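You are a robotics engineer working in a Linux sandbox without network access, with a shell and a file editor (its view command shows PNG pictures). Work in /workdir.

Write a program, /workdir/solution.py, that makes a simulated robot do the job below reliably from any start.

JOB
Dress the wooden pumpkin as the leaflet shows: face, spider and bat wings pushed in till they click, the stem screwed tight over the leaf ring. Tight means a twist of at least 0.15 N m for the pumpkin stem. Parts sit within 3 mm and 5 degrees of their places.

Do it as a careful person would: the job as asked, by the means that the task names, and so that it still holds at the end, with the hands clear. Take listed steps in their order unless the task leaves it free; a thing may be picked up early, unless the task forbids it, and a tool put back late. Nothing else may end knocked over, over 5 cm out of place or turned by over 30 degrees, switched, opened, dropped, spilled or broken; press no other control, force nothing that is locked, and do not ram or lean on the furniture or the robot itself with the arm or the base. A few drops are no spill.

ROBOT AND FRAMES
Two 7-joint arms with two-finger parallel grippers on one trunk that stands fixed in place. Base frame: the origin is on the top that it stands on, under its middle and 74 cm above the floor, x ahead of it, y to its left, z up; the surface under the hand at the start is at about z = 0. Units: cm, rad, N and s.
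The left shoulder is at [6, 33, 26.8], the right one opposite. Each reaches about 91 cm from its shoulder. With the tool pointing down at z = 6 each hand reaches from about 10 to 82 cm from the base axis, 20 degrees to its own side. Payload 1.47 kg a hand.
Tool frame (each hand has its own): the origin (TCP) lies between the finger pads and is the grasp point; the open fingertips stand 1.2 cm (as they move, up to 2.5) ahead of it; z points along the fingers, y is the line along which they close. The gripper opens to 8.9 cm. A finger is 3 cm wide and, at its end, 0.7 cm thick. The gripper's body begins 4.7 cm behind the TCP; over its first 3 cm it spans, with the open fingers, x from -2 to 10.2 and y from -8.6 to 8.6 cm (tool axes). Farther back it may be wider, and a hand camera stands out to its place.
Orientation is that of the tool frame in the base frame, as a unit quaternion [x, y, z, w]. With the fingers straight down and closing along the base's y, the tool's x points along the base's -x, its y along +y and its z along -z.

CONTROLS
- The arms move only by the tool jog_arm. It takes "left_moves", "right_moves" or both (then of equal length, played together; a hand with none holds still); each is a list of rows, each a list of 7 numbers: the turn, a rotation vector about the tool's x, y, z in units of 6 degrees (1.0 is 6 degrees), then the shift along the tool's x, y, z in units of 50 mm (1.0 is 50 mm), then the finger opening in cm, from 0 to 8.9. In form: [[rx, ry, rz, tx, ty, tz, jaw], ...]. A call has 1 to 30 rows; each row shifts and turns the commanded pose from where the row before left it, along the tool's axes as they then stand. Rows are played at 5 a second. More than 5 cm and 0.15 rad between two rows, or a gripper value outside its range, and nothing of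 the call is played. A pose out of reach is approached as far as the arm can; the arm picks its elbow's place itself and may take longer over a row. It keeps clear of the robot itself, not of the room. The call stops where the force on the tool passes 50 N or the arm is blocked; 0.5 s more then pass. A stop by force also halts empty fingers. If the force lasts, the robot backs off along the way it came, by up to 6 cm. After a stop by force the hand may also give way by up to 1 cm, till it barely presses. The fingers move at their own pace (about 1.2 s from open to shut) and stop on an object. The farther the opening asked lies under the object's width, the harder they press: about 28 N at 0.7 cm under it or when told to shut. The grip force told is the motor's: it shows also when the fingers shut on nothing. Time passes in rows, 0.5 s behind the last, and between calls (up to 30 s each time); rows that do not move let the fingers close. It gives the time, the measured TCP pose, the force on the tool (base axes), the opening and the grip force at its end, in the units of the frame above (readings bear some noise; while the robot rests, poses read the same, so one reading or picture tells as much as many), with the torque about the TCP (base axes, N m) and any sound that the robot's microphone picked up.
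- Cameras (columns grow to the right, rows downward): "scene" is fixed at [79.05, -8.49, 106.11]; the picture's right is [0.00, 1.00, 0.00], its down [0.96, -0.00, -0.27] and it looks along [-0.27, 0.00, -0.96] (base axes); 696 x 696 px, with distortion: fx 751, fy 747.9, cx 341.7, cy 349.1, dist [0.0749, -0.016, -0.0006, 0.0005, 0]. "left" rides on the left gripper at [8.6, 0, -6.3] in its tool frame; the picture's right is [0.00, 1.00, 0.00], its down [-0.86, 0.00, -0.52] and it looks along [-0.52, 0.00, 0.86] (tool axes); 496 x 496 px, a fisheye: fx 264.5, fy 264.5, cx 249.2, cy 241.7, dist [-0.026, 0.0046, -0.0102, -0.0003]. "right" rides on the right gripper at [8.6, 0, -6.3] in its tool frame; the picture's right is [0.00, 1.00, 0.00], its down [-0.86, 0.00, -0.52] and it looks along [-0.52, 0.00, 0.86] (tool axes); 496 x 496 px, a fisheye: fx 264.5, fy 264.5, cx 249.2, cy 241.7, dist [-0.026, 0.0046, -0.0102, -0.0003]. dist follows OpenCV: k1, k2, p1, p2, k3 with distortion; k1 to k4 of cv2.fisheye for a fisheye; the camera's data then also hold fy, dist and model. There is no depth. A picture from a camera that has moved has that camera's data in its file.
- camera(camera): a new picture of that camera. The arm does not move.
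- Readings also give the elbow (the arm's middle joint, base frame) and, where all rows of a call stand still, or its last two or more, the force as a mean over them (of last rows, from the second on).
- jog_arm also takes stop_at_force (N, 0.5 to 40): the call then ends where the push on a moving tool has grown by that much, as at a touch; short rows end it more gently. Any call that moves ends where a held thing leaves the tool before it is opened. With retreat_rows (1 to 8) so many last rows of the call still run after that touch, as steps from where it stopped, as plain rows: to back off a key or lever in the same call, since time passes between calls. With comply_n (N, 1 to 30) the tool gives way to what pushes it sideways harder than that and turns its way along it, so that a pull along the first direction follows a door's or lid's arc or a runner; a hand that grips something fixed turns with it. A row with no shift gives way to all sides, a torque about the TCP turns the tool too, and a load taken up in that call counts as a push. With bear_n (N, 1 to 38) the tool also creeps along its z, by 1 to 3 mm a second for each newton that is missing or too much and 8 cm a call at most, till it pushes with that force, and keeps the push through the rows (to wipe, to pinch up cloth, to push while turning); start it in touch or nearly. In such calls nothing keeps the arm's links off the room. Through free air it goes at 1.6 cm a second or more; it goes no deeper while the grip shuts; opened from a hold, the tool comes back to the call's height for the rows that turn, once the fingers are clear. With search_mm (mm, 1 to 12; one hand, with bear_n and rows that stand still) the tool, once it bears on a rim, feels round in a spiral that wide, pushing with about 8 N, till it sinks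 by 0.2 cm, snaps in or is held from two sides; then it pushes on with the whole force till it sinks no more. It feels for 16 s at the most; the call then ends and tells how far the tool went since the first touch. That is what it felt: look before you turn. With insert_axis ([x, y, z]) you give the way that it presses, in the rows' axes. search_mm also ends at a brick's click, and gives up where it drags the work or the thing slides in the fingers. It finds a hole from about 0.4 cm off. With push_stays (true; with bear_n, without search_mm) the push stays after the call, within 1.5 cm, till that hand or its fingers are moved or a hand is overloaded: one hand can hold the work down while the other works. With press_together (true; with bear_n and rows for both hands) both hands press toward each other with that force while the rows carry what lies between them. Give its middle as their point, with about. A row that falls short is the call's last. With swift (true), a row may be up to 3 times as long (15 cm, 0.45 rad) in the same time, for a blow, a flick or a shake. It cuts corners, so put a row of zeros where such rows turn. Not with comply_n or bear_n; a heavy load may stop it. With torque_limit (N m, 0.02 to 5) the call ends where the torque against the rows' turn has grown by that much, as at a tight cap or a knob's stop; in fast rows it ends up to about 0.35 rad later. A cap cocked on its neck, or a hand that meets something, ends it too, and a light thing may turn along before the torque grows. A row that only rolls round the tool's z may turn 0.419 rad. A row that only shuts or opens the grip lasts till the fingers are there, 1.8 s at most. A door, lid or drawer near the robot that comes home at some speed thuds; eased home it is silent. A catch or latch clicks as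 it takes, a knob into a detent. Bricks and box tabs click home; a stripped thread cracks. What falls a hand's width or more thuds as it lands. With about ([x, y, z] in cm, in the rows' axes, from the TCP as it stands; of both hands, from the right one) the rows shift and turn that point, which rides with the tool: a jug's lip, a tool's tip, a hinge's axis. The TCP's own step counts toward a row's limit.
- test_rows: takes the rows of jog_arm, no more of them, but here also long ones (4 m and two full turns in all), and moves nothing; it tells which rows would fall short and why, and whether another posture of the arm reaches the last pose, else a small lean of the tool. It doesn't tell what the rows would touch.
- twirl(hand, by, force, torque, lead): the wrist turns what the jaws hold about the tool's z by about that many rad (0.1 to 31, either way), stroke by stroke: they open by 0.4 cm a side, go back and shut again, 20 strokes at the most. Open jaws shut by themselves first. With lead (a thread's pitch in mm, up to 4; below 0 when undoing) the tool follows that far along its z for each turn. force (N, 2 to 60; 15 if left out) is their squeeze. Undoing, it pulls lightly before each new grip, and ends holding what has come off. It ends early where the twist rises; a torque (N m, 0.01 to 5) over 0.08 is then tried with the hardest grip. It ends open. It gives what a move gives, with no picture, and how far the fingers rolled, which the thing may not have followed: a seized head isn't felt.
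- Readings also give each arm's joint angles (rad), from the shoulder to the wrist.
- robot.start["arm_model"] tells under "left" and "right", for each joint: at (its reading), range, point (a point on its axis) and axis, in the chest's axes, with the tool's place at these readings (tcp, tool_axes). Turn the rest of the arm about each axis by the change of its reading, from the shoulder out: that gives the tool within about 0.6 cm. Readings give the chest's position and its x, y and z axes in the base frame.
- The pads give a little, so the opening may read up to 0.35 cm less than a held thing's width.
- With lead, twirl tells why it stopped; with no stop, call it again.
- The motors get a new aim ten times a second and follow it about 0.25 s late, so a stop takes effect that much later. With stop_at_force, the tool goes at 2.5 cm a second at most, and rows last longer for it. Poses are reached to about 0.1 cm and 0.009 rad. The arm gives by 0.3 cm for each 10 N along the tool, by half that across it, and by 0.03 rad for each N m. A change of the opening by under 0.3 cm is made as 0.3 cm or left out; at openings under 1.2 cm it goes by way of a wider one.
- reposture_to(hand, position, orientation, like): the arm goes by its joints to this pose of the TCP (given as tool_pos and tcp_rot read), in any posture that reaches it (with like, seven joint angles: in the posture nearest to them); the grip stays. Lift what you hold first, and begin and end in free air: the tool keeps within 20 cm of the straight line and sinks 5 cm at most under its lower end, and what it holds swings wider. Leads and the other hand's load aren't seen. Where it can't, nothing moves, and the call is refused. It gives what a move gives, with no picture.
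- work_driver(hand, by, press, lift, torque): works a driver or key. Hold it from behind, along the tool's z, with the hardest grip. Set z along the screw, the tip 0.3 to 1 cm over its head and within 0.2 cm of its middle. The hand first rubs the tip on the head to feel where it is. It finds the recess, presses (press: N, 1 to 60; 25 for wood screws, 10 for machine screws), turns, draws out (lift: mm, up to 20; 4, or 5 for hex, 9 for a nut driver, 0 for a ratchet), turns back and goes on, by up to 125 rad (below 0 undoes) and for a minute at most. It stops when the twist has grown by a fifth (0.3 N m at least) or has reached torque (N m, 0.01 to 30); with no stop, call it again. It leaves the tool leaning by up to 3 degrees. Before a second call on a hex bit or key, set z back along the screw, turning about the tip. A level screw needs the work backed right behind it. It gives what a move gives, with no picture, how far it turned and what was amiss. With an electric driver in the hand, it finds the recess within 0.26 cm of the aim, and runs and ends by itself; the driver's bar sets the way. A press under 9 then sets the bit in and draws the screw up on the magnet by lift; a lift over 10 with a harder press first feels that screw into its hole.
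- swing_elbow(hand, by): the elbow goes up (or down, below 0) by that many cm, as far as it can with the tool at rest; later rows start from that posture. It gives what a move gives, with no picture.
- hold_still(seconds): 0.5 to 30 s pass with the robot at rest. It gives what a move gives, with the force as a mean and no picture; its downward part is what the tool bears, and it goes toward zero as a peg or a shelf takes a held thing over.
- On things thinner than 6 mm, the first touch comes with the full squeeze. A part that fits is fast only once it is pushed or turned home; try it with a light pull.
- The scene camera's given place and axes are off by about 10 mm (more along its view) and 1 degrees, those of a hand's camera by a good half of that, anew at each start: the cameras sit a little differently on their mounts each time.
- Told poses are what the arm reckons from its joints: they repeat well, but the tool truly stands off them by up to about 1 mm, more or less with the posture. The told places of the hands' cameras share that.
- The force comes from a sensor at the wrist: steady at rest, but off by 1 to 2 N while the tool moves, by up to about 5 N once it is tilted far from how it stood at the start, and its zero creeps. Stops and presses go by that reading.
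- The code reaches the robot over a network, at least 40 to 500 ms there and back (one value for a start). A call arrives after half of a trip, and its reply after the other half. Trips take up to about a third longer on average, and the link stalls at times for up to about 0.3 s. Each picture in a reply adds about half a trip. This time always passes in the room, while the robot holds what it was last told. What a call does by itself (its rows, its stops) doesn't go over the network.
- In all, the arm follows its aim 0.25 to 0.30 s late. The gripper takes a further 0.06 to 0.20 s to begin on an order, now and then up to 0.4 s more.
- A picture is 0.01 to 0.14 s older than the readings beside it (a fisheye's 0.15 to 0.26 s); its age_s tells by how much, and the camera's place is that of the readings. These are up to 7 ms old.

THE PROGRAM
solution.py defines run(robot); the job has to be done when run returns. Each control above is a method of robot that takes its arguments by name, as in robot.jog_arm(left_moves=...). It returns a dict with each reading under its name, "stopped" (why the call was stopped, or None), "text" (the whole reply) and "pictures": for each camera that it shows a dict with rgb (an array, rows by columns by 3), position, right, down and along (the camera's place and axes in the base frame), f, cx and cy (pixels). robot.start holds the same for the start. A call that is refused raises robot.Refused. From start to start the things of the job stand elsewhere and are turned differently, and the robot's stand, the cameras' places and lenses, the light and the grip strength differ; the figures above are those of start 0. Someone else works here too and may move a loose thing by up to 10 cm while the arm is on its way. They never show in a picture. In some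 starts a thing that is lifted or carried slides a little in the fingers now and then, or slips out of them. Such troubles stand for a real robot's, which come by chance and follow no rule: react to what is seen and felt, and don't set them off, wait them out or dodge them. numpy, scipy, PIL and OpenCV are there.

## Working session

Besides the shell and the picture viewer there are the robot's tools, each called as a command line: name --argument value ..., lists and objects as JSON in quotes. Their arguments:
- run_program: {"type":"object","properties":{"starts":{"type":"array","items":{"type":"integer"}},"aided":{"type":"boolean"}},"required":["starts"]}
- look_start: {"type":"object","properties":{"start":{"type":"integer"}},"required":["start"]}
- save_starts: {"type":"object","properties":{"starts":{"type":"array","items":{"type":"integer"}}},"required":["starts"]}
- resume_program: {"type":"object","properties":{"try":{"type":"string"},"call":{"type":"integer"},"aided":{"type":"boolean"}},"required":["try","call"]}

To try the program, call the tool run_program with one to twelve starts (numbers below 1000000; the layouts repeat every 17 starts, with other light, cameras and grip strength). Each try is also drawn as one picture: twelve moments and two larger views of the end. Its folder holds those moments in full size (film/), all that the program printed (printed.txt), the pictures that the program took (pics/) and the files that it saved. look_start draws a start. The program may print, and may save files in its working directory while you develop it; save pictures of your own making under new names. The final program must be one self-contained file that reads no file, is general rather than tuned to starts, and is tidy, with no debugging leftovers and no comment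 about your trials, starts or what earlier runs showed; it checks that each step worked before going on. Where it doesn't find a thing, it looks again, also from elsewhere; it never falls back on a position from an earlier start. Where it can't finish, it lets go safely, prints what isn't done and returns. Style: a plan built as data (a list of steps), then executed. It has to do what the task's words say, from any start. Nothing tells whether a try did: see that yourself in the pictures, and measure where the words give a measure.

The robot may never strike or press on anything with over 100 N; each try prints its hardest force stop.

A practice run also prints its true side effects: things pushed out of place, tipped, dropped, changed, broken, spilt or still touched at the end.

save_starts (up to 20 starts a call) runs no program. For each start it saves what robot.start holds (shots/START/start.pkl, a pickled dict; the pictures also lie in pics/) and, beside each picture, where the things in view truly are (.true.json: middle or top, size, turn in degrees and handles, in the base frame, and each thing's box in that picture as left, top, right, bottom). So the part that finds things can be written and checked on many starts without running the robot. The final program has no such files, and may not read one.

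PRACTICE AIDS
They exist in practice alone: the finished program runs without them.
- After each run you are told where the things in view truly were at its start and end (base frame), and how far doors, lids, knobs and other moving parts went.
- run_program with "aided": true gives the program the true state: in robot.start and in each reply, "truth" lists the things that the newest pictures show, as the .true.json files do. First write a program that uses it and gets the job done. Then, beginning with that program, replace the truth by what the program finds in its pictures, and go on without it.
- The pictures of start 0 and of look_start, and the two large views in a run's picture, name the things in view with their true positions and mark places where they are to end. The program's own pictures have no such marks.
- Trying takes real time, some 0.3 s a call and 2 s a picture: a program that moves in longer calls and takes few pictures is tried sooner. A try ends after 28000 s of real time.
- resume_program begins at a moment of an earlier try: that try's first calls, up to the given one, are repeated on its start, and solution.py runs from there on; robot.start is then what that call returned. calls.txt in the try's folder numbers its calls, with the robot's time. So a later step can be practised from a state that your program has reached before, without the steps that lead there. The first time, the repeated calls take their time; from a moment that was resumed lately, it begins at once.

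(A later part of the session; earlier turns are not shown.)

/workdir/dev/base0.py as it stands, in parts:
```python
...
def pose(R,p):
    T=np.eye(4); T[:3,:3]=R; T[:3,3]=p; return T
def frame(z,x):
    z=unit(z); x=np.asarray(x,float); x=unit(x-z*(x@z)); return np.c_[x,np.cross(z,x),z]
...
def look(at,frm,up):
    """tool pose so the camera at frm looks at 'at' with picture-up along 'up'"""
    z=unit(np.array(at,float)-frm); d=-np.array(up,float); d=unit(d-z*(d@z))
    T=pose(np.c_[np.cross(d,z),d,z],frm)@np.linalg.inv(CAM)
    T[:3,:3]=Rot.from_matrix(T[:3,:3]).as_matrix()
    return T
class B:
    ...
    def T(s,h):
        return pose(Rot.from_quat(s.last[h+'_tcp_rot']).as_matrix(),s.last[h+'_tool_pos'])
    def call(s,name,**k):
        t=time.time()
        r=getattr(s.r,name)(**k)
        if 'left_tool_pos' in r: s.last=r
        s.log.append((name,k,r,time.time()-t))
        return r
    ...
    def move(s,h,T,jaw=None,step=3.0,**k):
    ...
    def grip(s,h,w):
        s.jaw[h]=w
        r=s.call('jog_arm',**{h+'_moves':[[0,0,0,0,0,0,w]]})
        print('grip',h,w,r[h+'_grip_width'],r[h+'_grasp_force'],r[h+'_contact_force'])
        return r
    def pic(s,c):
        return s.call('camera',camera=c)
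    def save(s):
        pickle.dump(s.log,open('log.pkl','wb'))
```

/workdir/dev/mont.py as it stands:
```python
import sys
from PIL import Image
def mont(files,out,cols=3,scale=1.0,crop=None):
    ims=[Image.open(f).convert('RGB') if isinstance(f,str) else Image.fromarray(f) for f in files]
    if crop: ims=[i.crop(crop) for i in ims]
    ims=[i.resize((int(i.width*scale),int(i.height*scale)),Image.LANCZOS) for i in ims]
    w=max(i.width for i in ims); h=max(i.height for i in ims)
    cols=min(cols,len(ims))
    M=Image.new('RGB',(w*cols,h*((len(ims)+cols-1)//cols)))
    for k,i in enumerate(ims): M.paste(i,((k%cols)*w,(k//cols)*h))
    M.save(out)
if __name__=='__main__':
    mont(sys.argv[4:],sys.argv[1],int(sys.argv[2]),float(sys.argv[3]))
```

View /workdir/v/a.png

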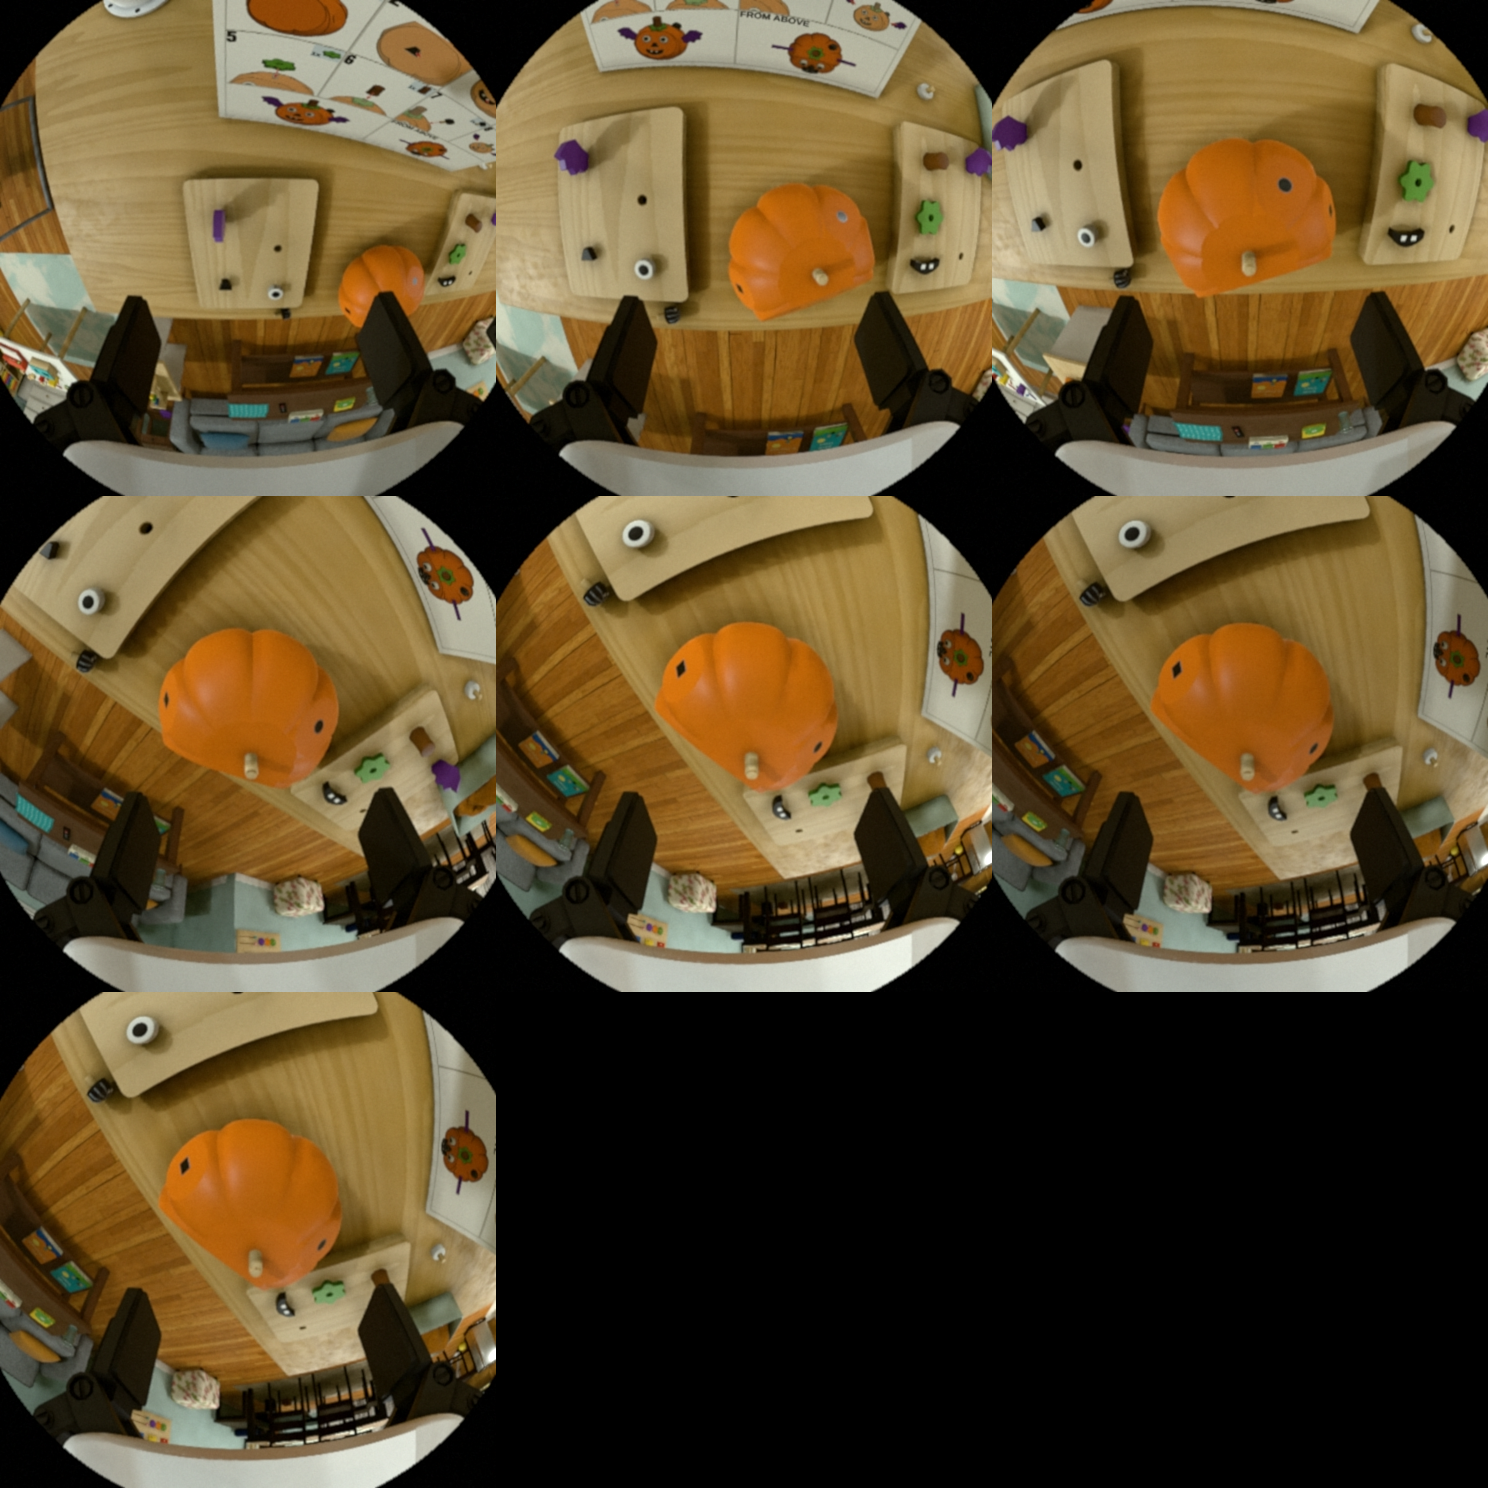

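View /workdir/runs/002_start2/film.png

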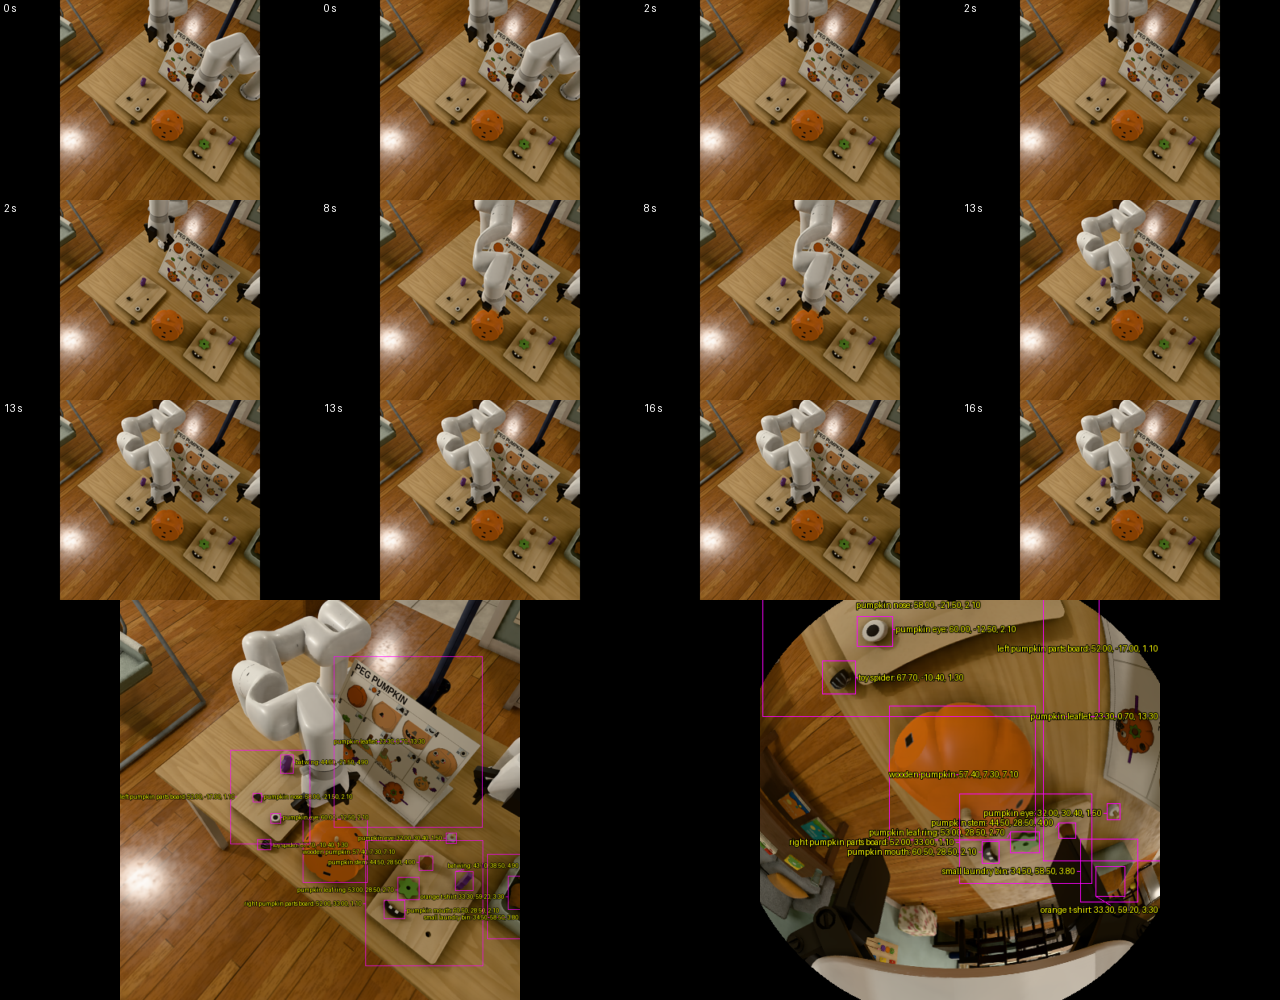

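```bash
cd /workdir/dev && cat > e2.py <<'EOF'
def yawd(a): # tool down, camera towards direction a (deg)
    a=np.radians(a); return frame([0,0,-1],[np.cos(a),np.sin(a),0])
def run(robot):
    b=B(robot)
    try:
        P=np.array([57.4,7.3,0])
        b.move('right',pose(yawd(180),[40,-33,35]))
        b.move('left',pose(yawd(170),P+[0,0,22]),jaw=3)
        b.pic('left')
        b.move('left',pose(yawd(170),P+[0,0,17]),jaw=2)
        r=b.move('left',pose(yawd(170),P+[0,0,13]),step=0.15,stop_at_force=3); print(r['text'])
        z=b.T('left')[2,3]
        b.move('left',pose(yawd(170),P+[0,0,z+0.4]))
        b.pic('left')
        b.grip('left',0)
        b.pic('left')
        b.move('left',pose(yawd(170),P+[0,0,z+2.4]),step=0.3)
        r=b.call('hold_still',seconds=1); print(r['text'])
        print(b.pic('left')['truth'][0])
        b.move('left',pose(yawd(20),P+[-4,0,z+2.4]),step=0.5)
        r=b.call('hold_still',seconds=1); print(r['left_contact_force'],r['left_moment'])
        print(b.pic('left')['truth'][0])
        b.move('left',pose(yawd(20),P+[-4,0,z+0.4]),step=0.2)
        b.grip('left',4)
        b.move('left',pose(yawd(20),P+[-4,0,z+8]))
        print(b.pic('left')['truth'][0])
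        b.pic('scene')
    finally:
        b.save()
EOF
cat base0.py e2.py > ../solution.py
```

```text
(no output)
```

run_program --starts '[2]' --aided true

```text
start 2: the program ran to its end; ended at 25 s after 20 calls; force stops 0; side effects: none; picture: runs/003_start2/film.png
truly, at the start (base frame, cm): wooden pumpkin middle [57.4, 7.3, 7.1], turned 110.0 degrees; pumpkin leaf ring middle [53.0, 28.5, 2.7], turned 90.0 degrees; pumpkin nose middle [58.0, -21.5, 2.1], turned 90.0 degrees; pumpkin mouth middle [60.5, 28.5, 2.1], turned 90.0 degrees; pumpkin eye middle [60.0, -12.5, 2.1], turned 90.0 degrees; pumpkin eye middle [32.0, 30.4, 1.5], turned 26.0 degrees; pumpkin stem middle [44.5, 28.5, 4.0], turned 90.0 degrees; toy spider middle [67.7, -10.4, 1.3], turned 103.0 degrees; bat wing middle [44.6, -21.5, 4.9], turned 90.0 degrees; bat wing middle [43.1, 38.5, 4.9], turned 90.0 degrees; pumpkin leaflet middle [23.3, 0.7, 13.3], turned 83.0 degrees; right pumpkin parts board middle [52.0, 33.0, 1.1], turned 90.0 degrees; left pumpkin parts board middle [52.0, -17.0, 1.1], turned 90.0 degrees
truly, at the end (base frame, cm): wooden pumpkin middle [56.2, 6.1, 7.1], turned 54.0 degrees; pumpkin leaf ring middle [53.0, 28.5, 2.7], turned 90.0 degrees; pumpkin nose middle [58.0, -21.5, 2.1], turned 90.0 degrees; pumpkin mouth middle [60.5, 28.5, 2.1], turned 90.0 degrees; pumpkin eye middle [60.0, -12.5, 2.1], turned 90.0 degrees; pumpkin eye middle [32.0, 30.4, 1.5], turned 26.0 degrees; pumpkin stem middle [44.5, 28.5, 4.0], turned 90.0 degrees; toy spider middle [67.7, -10.4, 1.3], turned 103.0 degrees; bat wing middle [44.6, -21.5, 4.9], turned 90.0 degrees; bat wing middle [43.1, 38.5, 4.9], turned 90.0 degrees; left pumpkin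 parts board middle [52.0, -17.0, 1.1], turned 90.0 degrees; right pumpkin parts board middle [52.0, 33.0, 1.1], turned 90.0 degrees; pumpkin leaflet middle [23.3, 0.7, 13.3], turned 83.0 degrees
.0, 0.0, 0.0]
right_contact_force: [0.0, 0.1, -0.1]
right_moment: [0.0, -0.01, 0.0]
right_grip_width: 8.88
right_grasp_force: 0.1
right_joint angles: [0.937, -0.641, -0.651, 2.115, -0.372, 1.562, -2.749]
right_elbow: [0.21, -46.31, 52.81]
left joints allow a turn about the tool's z of: [0.0, -6.283]
chest position: [0.01, 0.0, 26.79]
chest axes: [[1.0, 0.0, 0.0], [0.0, 1.0, 0.0], [0.0, 0.0, 1.0]]
stopped in row 18 (left hand): the force on the tool changed by as much as was asked; the commanded pose now lies on the row's line, as far along as the tool got
left err [ 0.1  -0.04 -0.01] [-0.45  0.15  0.44] [0.972, 0.492, -0.604, 1.7, 0.309, 1.051, -3.056] [0.0, -0.1, -0.2] 1.96
grip left 0 0.96 28.4 [0.5, 2.0, -0.4]
left err [-0.01 -0.12  0.03] [-0.01 -0.11 -0.13] [0.969, 0.466, -0.606, 1.677, 0.293, 1.087, -3.039] [-0.3, 0.2, -9.0] 0.96
clock: 16.1
left_tool_pos: [57.39, 7.19, 17.11]
left_tcp_rot: [0.086, 0.996, 0.0, 0.001]
left_contact_force: [-0.1, 0.2, -9.0]
left_mean force: [-0.06, 0.18, -9.01]
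left_moment: [-0.02, -0.01, 0.0]
left_grip_width: 0.96
left_grasp_force: 28.3
left_joint angles: [0.969, 0.466, -0.606, 1.677, 0.293, 1.087, -3.039]
left_elbow: [18.09, 20.71, 51.0]
right_tool_pos: [40.0, -32.86, 34.99]
right_tcp_rot: [0.0, 1.0, 0.0, 0.0]
right_contact_force: [0.1, 0.1, 0.1]
right_mean force: [0.06, 0.07, 0.01]
right_moment: [-0.01, 0.01, 0.0]
right_grip_width: 8.88
right_grasp_force: 0.2
right_joint angles: [0.937, -0.641, -0.651, 2.115, -0.37, 1.562, -2.749]
right_elbow: [0.21, -46.31, 52.81]
chest position: [0.01, 0.0, 26.79]
chest axes: [[1.0, 0.0, -0.0002], [0.0, 1.0, 0.0], [0.0002, 0.0, 1.0]]
{'name': 'wooden pumpkin', 'centre': [57.6, 7.2, 9.1], 'size': [17.6, 16.6, 14.2], 'yaw': 110.0, 'tilt': 1, 'foot_top_z': [1.8, 16.3]}
left err [2.25 1.04 0.01] [ 7.000e-02 -3.800e-01 -9.615e+01] [-0.459, 1.522, 1.909, 1.639, -1.489, 1.901, -3.054] [0.2, 0.5, -9.0] 0.96
[0.3, 0.3, -8.9] [-0.03, 0.04, 0.0]
{'name': 'wooden pumpkin', 'centre': [55.9, 6.8, 9.0], 'size': [17.6, 16.6, 14.2], 'yaw': 54.0, 'tilt': 1, 'foot_top_z': [1.6, 16.4]}
left err [ 2.19  1.05 -2.02] [  0.19  -0.36 -95.58] [-0.459, 1.52, 1.909, 1.637, -1.489, 1.902, -3.063] [0.0, 0.2, -8.7] 0.96
grip left 4 4.04 0.0 [-0.3, 0.2, -0.1]
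left err [2.19 1.05 5.58] [  0.19  -0.36 -95.58] [-0.459, 1.518, 1.909, 1.637, -1.487, 1.901, -3.063] [-0.3, 0.3, -0.1] 4.04
{'name': 'wooden pumpkin', 'centre': [56.2, 6.1, 7.1], 'size': [17.6, 16.6, 14.2], 'yaw': 54.0, 'tilt': 0, 'foot_top_z': [0.0, 14.2]}
```

```bash
cd /workdir/dev && cat > k0.py <<'EOF'
import pickle,numpy as np
from scipy.spatial.transform import Rotation as Rot
np.set_printoptions(precision=3,suppress=True,linewidth=150)
def chain(m,q):
    T=np.eye(4); pts=[];ax=[]
    for i in range(7):
        a=np.array(m['axis'][i]);a/=np.linalg.norm(a);p=np.array(m['point'][i])
        pts.append(T[:3,:3]@p+T[:3,3]); ax.append(T[:3,:3]@a)
        R=Rot.from_rotvec(a*(q[i]-m['at'][i])).as_matrix()
        A=np.eye(4);A[:3,:3]=R;A[:3,3]=p-R@p
        T=T@A
    E=np.eye(4);E[:3,:3]=np.array(m['tool_axes']).T;E[:3,3]=m['tcp']
    return np.array(pts),np.array(ax),T@E
for s in (0,3):
  d=pickle.load(open(f'../shots/{s}/start.pkl','rb'))
  for h in('left','right'):
    p,a,E=chain(d['arm_model'][h],np.zeros(7)); print(s,h);print(np.c_[p,a]);print(E[:3])
d=pickle.load(open(f'../shots/2/start.pkl','rb'))
for run in('002','003'):
  for n,k,r,t in pickle.load(open(f'../runs/{run}_start2/log.pkl','rb')):
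    if n=='jog_arm':
        h='left' if 'left_moves' in k else 'right'
        p,a,E=chain(d['arm_model'][h],r[h+'_joint angles'])
        print(h,E[:3,3]+r['chest position']-r[h+'_tool_pos'],Rot.from_matrix(E[:3,:3]@Rot.from_quat(r[h+'_tcp_rot']).as_matrix().T).as_rotvec(),p[3]+r['chest position']-r[h+'_elbow'])
EOF
python3 k0.py
```

```text
0 left
[[ 6.    33.     0.     0.     0.    -1.   ]
 [ 6.    33.     0.     0.     1.     0.   ]
 [ 6.    33.006 29.308  0.     0.    -1.   ]
 [11.249 33.002 29.307  0.     1.     0.   ]
 [ 3.501 32.998 63.558 -0.    -0.    -1.   ]
 [ 3.501 32.998 63.558 -0.     1.    -0.   ]
 [-4.1   33.004 73.262  0.    -0.    -1.   ]]
[[-1.    -0.    -0.    -4.11 ]
 [ 0.    -1.     0.    33.004]
 [-0.     0.     1.    88.242]]
0 right
[[  6.    -33.      0.      0.      0.      1.   ]
 [  6.    -33.      0.      0.      1.      0.   ]
 [  5.999 -32.998  29.301  -0.     -0.      1.   ]
 [ 11.25  -32.998  29.297   0.      1.      0.   ]
 [  3.488 -32.996  63.544  -0.     -0.      1.   ]
 [  3.488 -32.996  63.544   0.      1.      0.   ]
 [ -4.117 -32.996  73.249  -0.     -0.      1.   ]]
[[ -1.     -0.     -0.     -4.12 ]
 [  0.     -1.     -0.    -32.998]
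 [ -0.     -0.      1.     88.229]]
3 left
[[ 6.    33.     0.     0.     0.    -1.   ]
 [ 6.    33.     0.    -0.     1.     0.   ]
 [ 6.006 33.    29.304 -0.    -0.    -1.   ]
 [11.255 33.004 29.303 -0.     1.    -0.   ]
 [ 3.508 33.003 63.548 -0.     0.    -1.   ]
 [ 3.508 33.003 63.548 -0.     1.     0.   ]
 [-4.092 32.999 73.25  -0.     0.    -1.   ]]
[[-1.     0.     0.    -4.089]
 [-0.    -1.    -0.    32.998]
 [ 0.    -0.     1.    88.23 ]]
3 right
[[  6.    -33.      0.      0.      0.      1.   ]
 [  6.    -33.      0.      0.      1.      0.   ]
 [  6.004 -33.001  29.298   0.      0.      1.   ]
 [ 11.257 -33.002  29.297   0.      1.     -0.   ]
 [  3.503 -33.001  63.542   0.     -0.      1.   ]
 [  3.503 -33.001  63.542   0.      1.     -0.   ]
 [ -4.097 -33.002  73.245   0.      0.      1.   ]]
[[ -1.     -0.      0.     -4.095]
 [  0.     -1.      0.    -32.998]
 [  0.      0.      1.     88.225]]
left [-0.008  0.013  0.012] [0.002 0.001 0.   ] [-0.026  0.022  0.005]
right [ 0.065 -0.037 -0.039] [-0. -0.  0.] [-0.021 -0.027 -0.018]
right [ 0.019  0.017 -0.037] [-0.002 -0.001 -0.001] [-0.031  0.004  0.021]
right [-0.002 -0.01   0.018] [-0.    -0.    -0.001] [ 0.007 -0.056  0.047]
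right [ 0.05  -0.08  -0.031] [-0.002 -0.     0.001] [-0.031  0.017  0.033]
right [ 0.039 -0.02   0.014] [ 0.001 -0.001 -0.001] [-0.023 -0.061 -0.025]
right [ 0.046 -0.04  -0.01 ] [-0.    -0.001 -0.001] [-0.028 -0.002  0.048]
right [ 0.03  -0.025  0.03 ] [-0.001  0.     0.001] [-0.025 -0.007  0.028]
right [-0.005 -0.018  0.052] [ 0.001 -0.    -0.001] [-0.029  0.006 -0.031]
left [0.031 0.029 0.042] [-0.    -0.002  0.001] [ 0.036 -0.045  0.03 ]
left [ 0.019 -0.007 -0.029] [ 0.     0.001 -0.001] [ 0.023 -0.051 -0.062]
left [ 0.067 -0.021 -0.012] [ 0.001 -0.001 -0.   ] [-0.013 -0.073 -0.006]
left [-0.006 -0.079  0.019] [-0.003  0.     0.   ] [ 0.027  0.02  -0.025]
left [ 0.026  0.094 -0.044] [0.001 0.    0.001] [ 0.084  0.015 -0.058]
left [0.026 0.01  0.031] [-0.001 -0.001 -0.001] [ 0.017 -0.048  0.028]
left [-0.044 -0.016 -0.065] [ 0.     0.001 -0.001] [ 0.072 -0.018 -0.043]
left [ 0.072  0.082 -0.035] [ 0.    -0.002  0.002] [-0.054 -0.01   0.006]
left [0.05  0.049 0.039] [-0.    -0.002  0.001] [ 0.04  -0.023 -0.016]
left [0.05  0.049 0.039] [-0.    -0.002  0.001] [ 0.04  -0.023 -0.016]
```

```bash
cd /workdir/dev && cat > m10_geom.py <<'EOF'
# ---------------------------------------------------------------- geometry

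HANDS = ("left", "right")
X, Y, Z = np.eye(3)


def other(hand):
    return HANDS[hand == "left"]


def side_of(hand):
    return 1.0 if hand == "left" else -1.0


def unit(v):
    v = np.asarray(v, float)
    return v / np.maximum(np.linalg.norm(v, axis=-1, keepdims=True), 1e-12)


def wrap(angle):
    return (angle + np.pi) % (2 * np.pi) - np.pi


def heading(angle):
    return np.array([np.cos(angle), np.sin(angle), 0.0])


def turn(vector):
    return Rotation.from_rotvec(vector).as_matrix()


def turn_vector(R):
    return Rotation.from_matrix(R[..., :3, :3]).as_rotvec()


def pose(R=None, p=(0.0, 0.0, 0.0)):
    T = np.eye(4)
    if R is not None:
        T[:3, :3] = R
    T[:3, 3] = p
    return T


def shift(p):
    return pose(None, p)


def spin(vector):
    return pose(turn(vector))


def inv(T):
    return pose(T[:3, :3].T, -T[:3, :3].T @ T[:3, 3])


def apply(T, points):
    return np.asarray(points, float) @ T[:3, :3].T + T[:3, 3]


def frame(z, x):
    """Axes with the given z, and x as near to the given one as can be."""
    z = unit(z)
    x = unit(np.asarray(x, float) - z * np.dot(x, z))
    return np.column_stack([x, np.cross(z, x), z])


def nudge(T, step):
    """The pose shifted by step[:3] and turned by step[3:], in its own axes."""
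    return T @ pose(turn(step[3:]), step[:3])


def gap(A, B):
    """Distance and angle between two poses."""
    D = inv(A) @ B
    return np.linalg.norm(D[:3, 3]), np.linalg.norm(turn_vector(D))


def between(A, B, share):
    D = inv(A) @ B
    return A @ pose(turn(turn_vector(D) * share), D[:3, 3] * share)


def yaw_of(T):
    return np.arctan2(T[1, 0], T[0, 0])


def upright(x, y, yaw, z=0.0):
    return pose(turn(Z * yaw), (x, y, z))


def downward(p, yaw):
    """Tool pose with the fingers down and the camera toward the heading yaw."""
    return pose(frame(-Z, heading(yaw)), p)
EOF
cat > kin0.py <<'EOF'
class Chain:
    """Kinematics of one arm; every method takes a batch of postures."""

    def __init__(self, model, chest):
        self.at = np.array(model["at"])
        self.low, self.high = np.array(model["range"]).T
        self.points = apply(chest, model["point"])
        self.axes = unit(np.array(model["axis"]) @ chest[:3, :3].T)
        axes = np.array(model["tool_axes"])
        self.tool = chest @ pose(frame(axes[2], axes[0]), model["tcp"])
        self.skew = np.cross(np.eye(3), self.axes[:, None, :])

    def links(self, q):
        """How each link is displaced from the model's posture: (postures, 7, 4, 4)."""
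        d = (np.atleast_2d(q) - self.at)[:, :, None, None]
        R = np.eye(3) + np.sin(d) * self.skew + (1 - np.cos(d)) * (self.skew @ self.skew)
        A = np.zeros(R.shape[:2] + (4, 4))
        A[..., :3, :3] = R
        A[..., :3, 3] = self.points - np.einsum("njab,jb->nja", R, self.points)
        A[..., 3, 3] = 1
        for j in range(1, 7):
            A[:, j] = A[:, j - 1] @ A[:, j]
        return A

    def forward(self, q):
        return self.links(q)[:, 6] @ self.tool

    def jacobian(self, q):
        A = self.links(q)
        T = A[:, 6] @ self.tool
        axes = np.einsum("njab,jb->nja", A[..., :3, :3], self.axes)
        points = np.einsum("njab,jb->nja", A[..., :3, :3], self.points) + A[..., :3, 3]
        linear = np.cross(axes, T[:, None, :3, 3] - points) / 30.0
        return T, np.concatenate([linear, axes], 2).transpose(0, 2, 1)

    def solve(self, goal, q, rounds=40, margin=0.1):
        q = np.array(np.atleast_2d(q))
        for _ in range(rounds):
            T, J = self.jacobian(q)
            e = np.c_[(goal[..., :3, 3] - T[:, :3, 3]) / 30.0, turn_vector(goal[..., :3, :3] @ T[:, :3, :3].transpose(0, 2, 1))]
            miss = np.linalg.norm(e, axis=1)
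            if miss.max() < 1e-4: break
            Jt = J.transpose(0, 2, 1)
            dq = (Jt @ np.linalg.solve(J @ Jt + 1e-3 * np.eye(6), e[..., None]))[..., 0]
            dq *= np.minimum(1, 0.5 / np.maximum(np.abs(dq).max(1, keepdims=True), 1e-9))
            q = np.clip(q + dq, self.low + margin, self.high - margin)
        return q, miss < 2e-3

def best_q(ch,T,q0,n=200,seed=0):
    rng=np.random.default_rng(seed)
    s=np.array([0.5,0.2,0,1.6,0,1.2,0])+rng.normal(size=(n,7))*[0.6,0.4,0.7,0.3,1.0,0.8,2]
    q,ok=ch.solve(T,np.clip(s,ch.low+.1,ch.high-.1),margin=0.15)
    q=q[ok]
    if not len(q): return None
    m=np.minimum(q-ch.low,ch.high-q)
    c=(np.maximum(0,0.7-m)**2).sum(1)*4+0.3*q[:,2]**2+0.3*q[:,1]**2+0.1*q[:,4]**2+0.02*((q-q0)**2).sum(1)
    return q[np.argmin(c)]
def chains(start):
    return {h:Chain(start['arm_model'][h],pose(np.array(start['chest axes']).T,start['chest position'])) for h in HANDS}
def repo(b,h,T):
    if not hasattr(b,'ch'): b.ch=chains(b.r.start if 'arm_model' in b.r.start else pickle.load(open('/workdir/shots/0/start.pkl','rb')))
    q0=np.array(b.last[h+'_joint angles']); t0=b.last['clock']
    q=best_q(b.ch[h],T,q0)
    if q is None: print('no IK'); return None
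    try:
        r=b.call('reposture_to',hand=h,position=T[:3,3].tolist(),orientation=Rotation.from_matrix(T[:3,:3]).as_quat().tolist(),like=q.tolist())
    except b.r.Refused as e:
        print('REFUSED',e,q.round(2)); return None
    print('repo',h,'dt %.1f'%(r['clock']-t0),'maxdq %.2f'%np.abs(q-q0).max(),q.round(2),'dev %.2f'%np.abs(q-r[h+'_joint angles']).max(),np.round(gap(T,b.T(h)),3),r['stopped'])
    return r
EOF
cat > head0.py <<'EOF'
from scipy.spatial.transform import Rotation
EOF
cat > e3.py <<'EOF'
def run(robot):
    b=B(robot)
    try:
        P=np.array([45.7,0.1,9])
        repo(b,'left',downward([40,36,35],np.pi*0.9))
        def view(h,at,az,el,d,roll=0):
            az,el=np.radians(az),np.radians(el)
            v=heading(az)*np.cos(el)+Z*np.sin(el)
            up=turn(v*np.radians(roll))@(heading(az)*np.sin(el)-Z*np.cos(el))
            T=look(at,at+v*d,up)
            if repo(b,h,T) is not None:
                b.pic(h)
        view('right',P,-90,45,24)
        view('right',P+[0,-5,-1],-90,35,17,90)
        view('right',P+[0,-5,-1],-90,60,17,180)
        view('right',P+[0,-5,-1],-70,45,17,-90)
        view('right',P,-120,55,22,90)
        view('right',P,-150,65,22,0)
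        view('right',P,-50,60,22,-90)
        view('right',P,-10,60,22,-90)
        view('right',P,30,65,22,0)
        view('right',P,80,65,22,0)
        view('right',P,150,60,22,0)
        view('right',P,180,50,21,0)
        view('right',P,0,89,20,60)
        repo(b,'right',downward([45,-25,35],-np.pi*0.9))
        repo(b,'left',downward([48,8,30],np.pi))
        view('right',np.array([48,8,38]),-90,0,28,180)
        for a in (90,0,-90):
            repo(b,'left',downward([48,8,30],np.radians(a))); b.pic('right')
            if a==0:
                b.grip('left',0); b.pic('right'); b.grip('left',3); b.pic('right')
    finally:
        b.save()
EOF
cat base0.py head0.py m10_geom.py kin0.py e3.py > ../solution.py
```

```text
(no output)
```

run_program --starts '[8]' --aided true

```text
start 8: the program ran to its end; ended at 74 s after 36 calls; force stops 0; side effects: none; picture: runs/004_start8/film.png
truly, at the start (base frame, cm): wooden pumpkin middle [45.7, 0.1, 7.1], turned 0.0 degrees; pumpkin leaf ring middle [53.0, 18.5, 2.7], turned 90.0 degrees; pumpkin nose middle [56.2, -13.7, 0.9], turned -148.0 degrees; pumpkin mouth middle [48.3, 36.3, 1.0], turned -2.0 degrees; pumpkin eye middle [68.5, -20.6, 1.4], turned -92.0 degrees; pumpkin eye middle [64.3, 34.0, 1.5], turned 4.0 degrees; pumpkin stem middle [44.5, 18.5, 4.0], turned 90.0 degrees; toy spider middle [37.2, -32.3, 1.3], turned -109.0 degrees; bat wing middle [44.6, -31.5, 4.9], turned 90.0 degrees; bat wing middle [43.1, 28.5, 4.9], turned 90.0 degrees; pumpkin leaflet middle [21.8, 0.5, 13.3], turned 93.0 degrees; left pumpkin parts board middle [52.0, -27.0, 1.1], turned 90.0 degrees; right pumpkin parts board middle [52.0, 23.0, 1.1], turned 90.0 degrees
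truly, at the end (base frame, cm): wooden pumpkin middle [45.7, 0.1, 7.1], turned 0.0 degrees; pumpkin leaf ring middle [53.0, 18.5, 2.7], turned 90.0 degrees; pumpkin nose middle [56.2, -13.7, 0.9], turned -148.0 degrees; pumpkin mouth middle [48.3, 36.3, 1.0], turned -2.0 degrees; pumpkin eye middle [68.5, -20.6, 1.4], turned -92.0 degrees; pumpkin eye middle [64.3, 34.0, 1.5], turned 4.0 degrees; pumpkin stem middle [44.5, 18.5, 4.0], turned 90.0 degrees; toy spider middle [37.2, -32.3, 1.3], turned -109.0 degrees; bat wing middle [44.6, -31.5, 4.9], turned 90.0 degrees; bat wing middle [43.1, 28.5, 4.9], turned 90.0 degrees; right pumpkin parts board middle [52.0, 23.0, 1.1], turned 90.0 degrees; pumpkin leaflet middle [21.3, 0.7, 13.3], turned 93.0 degrees; left pumpkin parts board middle [52.0, -27.0, 1.1], turned 90.0 degrees
repo left dt 6.4 maxdq 4.92 [-0.8  -0.55  0.52  2.12  0.27  1.52  2.46] dev 0.01 [0.03  0.003] None
repo right dt 6.0 maxdq 4.35 [ 0.58 -0.05 -0.08  2.17  0.26  0.93  1.92] dev 0.06 [0.051 0.005] None
repo right dt 3.7 maxdq 2.02 [ 0.01  0.36  0.1   2.86 -0.78 -1.09  1.13] dev 0.02 [0.049 0.004] None
repo right dt 2.7 maxdq 1.18 [-0.27  0.69  0.21  2.04 -1.96 -1.05  0.5 ] dev 0.02 [0.014 0.003] None
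repo right dt 5.2 maxdq 2.94 [ 0.45  0.85 -0.36  1.26  0.77  1.89  2.58] dev 0.01 [0.018 0.004] None
repo right dt 4.4 maxdq 2.62 [ 1.16  0.02  0.06  2.48  1.74 -0.65 -0.04] dev 0.10 [0.752 0.017] None
repo right dt 2.0 maxdq 2.57 [-0.38  0.55  1.32  1.78 -0.5   1.36 -2.6 ] dev 2.38 [5.808 2.348] stopped (right hand): the arm was blocked; the commanded pose is now the measured one
no IK
no IK
repo right dt 3.3 maxdq 1.60 [ 0.73  0.14 -0.04  1.94 -0.02  0.96  0.18] dev 0.01 [0.055 0.005] None
repo right dt 2.5 maxdq 0.93 [ 0.69  0.14 -0.    1.92  0.09  1.   -0.75] dev 0.03 [0.049 0.002] None
repo right dt 2.7 maxdq 1.14 [ 0.71  0.14  0.02  1.9   0.02  1.1  -1.89] dev 0.12 [0.085 0.005] None
repo right dt 1.9 maxdq 0.39 [ 0.77  0.01  0.02  2.14 -0.14  0.89 -2.27] dev 0.16 [0.051 0.002] None
repo right dt 2.9 maxdq 1.33 [ 0.67 -0.16 -0.03  2.5   0.62  0.37 -0.94] dev 0.03 [0.068 0.001] None
repo right dt 5.2 maxdq 3.42 [-1.27 -0.75  1.    1.93  0.61  1.66  2.46] dev 0.03 [0.068 0.002] None
repo left dt 6.7 maxdq 5.06 [ 0.33  0.03  0.21  1.8  -0.01  1.31 -2.6 ] dev 0.21 [0.05  0.003] None
REFUSED it found no way there; nothing moved [-0.09  0.33  0.05  2.3   1.81  2.05 -2.57]
repo left dt 6.6 maxdq 4.70 [ 0.5   0.03  0.04  1.8  -0.    1.31  2.11] dev 0.28 [0.058 0.002] None
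repo left dt 3.3 maxdq 1.58 [ 0.5   0.03  0.04  1.8  -0.    1.31  0.54] dev 0.30 [0.059 0.005] None
grip left 0 0.0 22.4 [0.1, -0.3, -0.2]
grip left 3 3.0 0.0 [0.0, -0.3, -0.2]
repo left dt 3.2 maxdq 1.57 [ 0.49  0.03  0.05  1.8  -0.    1.31 -1.03] dev 0.31 [0.071 0.001] None
```

```bash
cd /workdir; ls runs/004_start8/pics/*right.png | wc -l; python3 dev/mont.py v/a.png 4 0.9 $(ls runs/004_start8/pics/*right.png | tail -16)
```

```text
17
```

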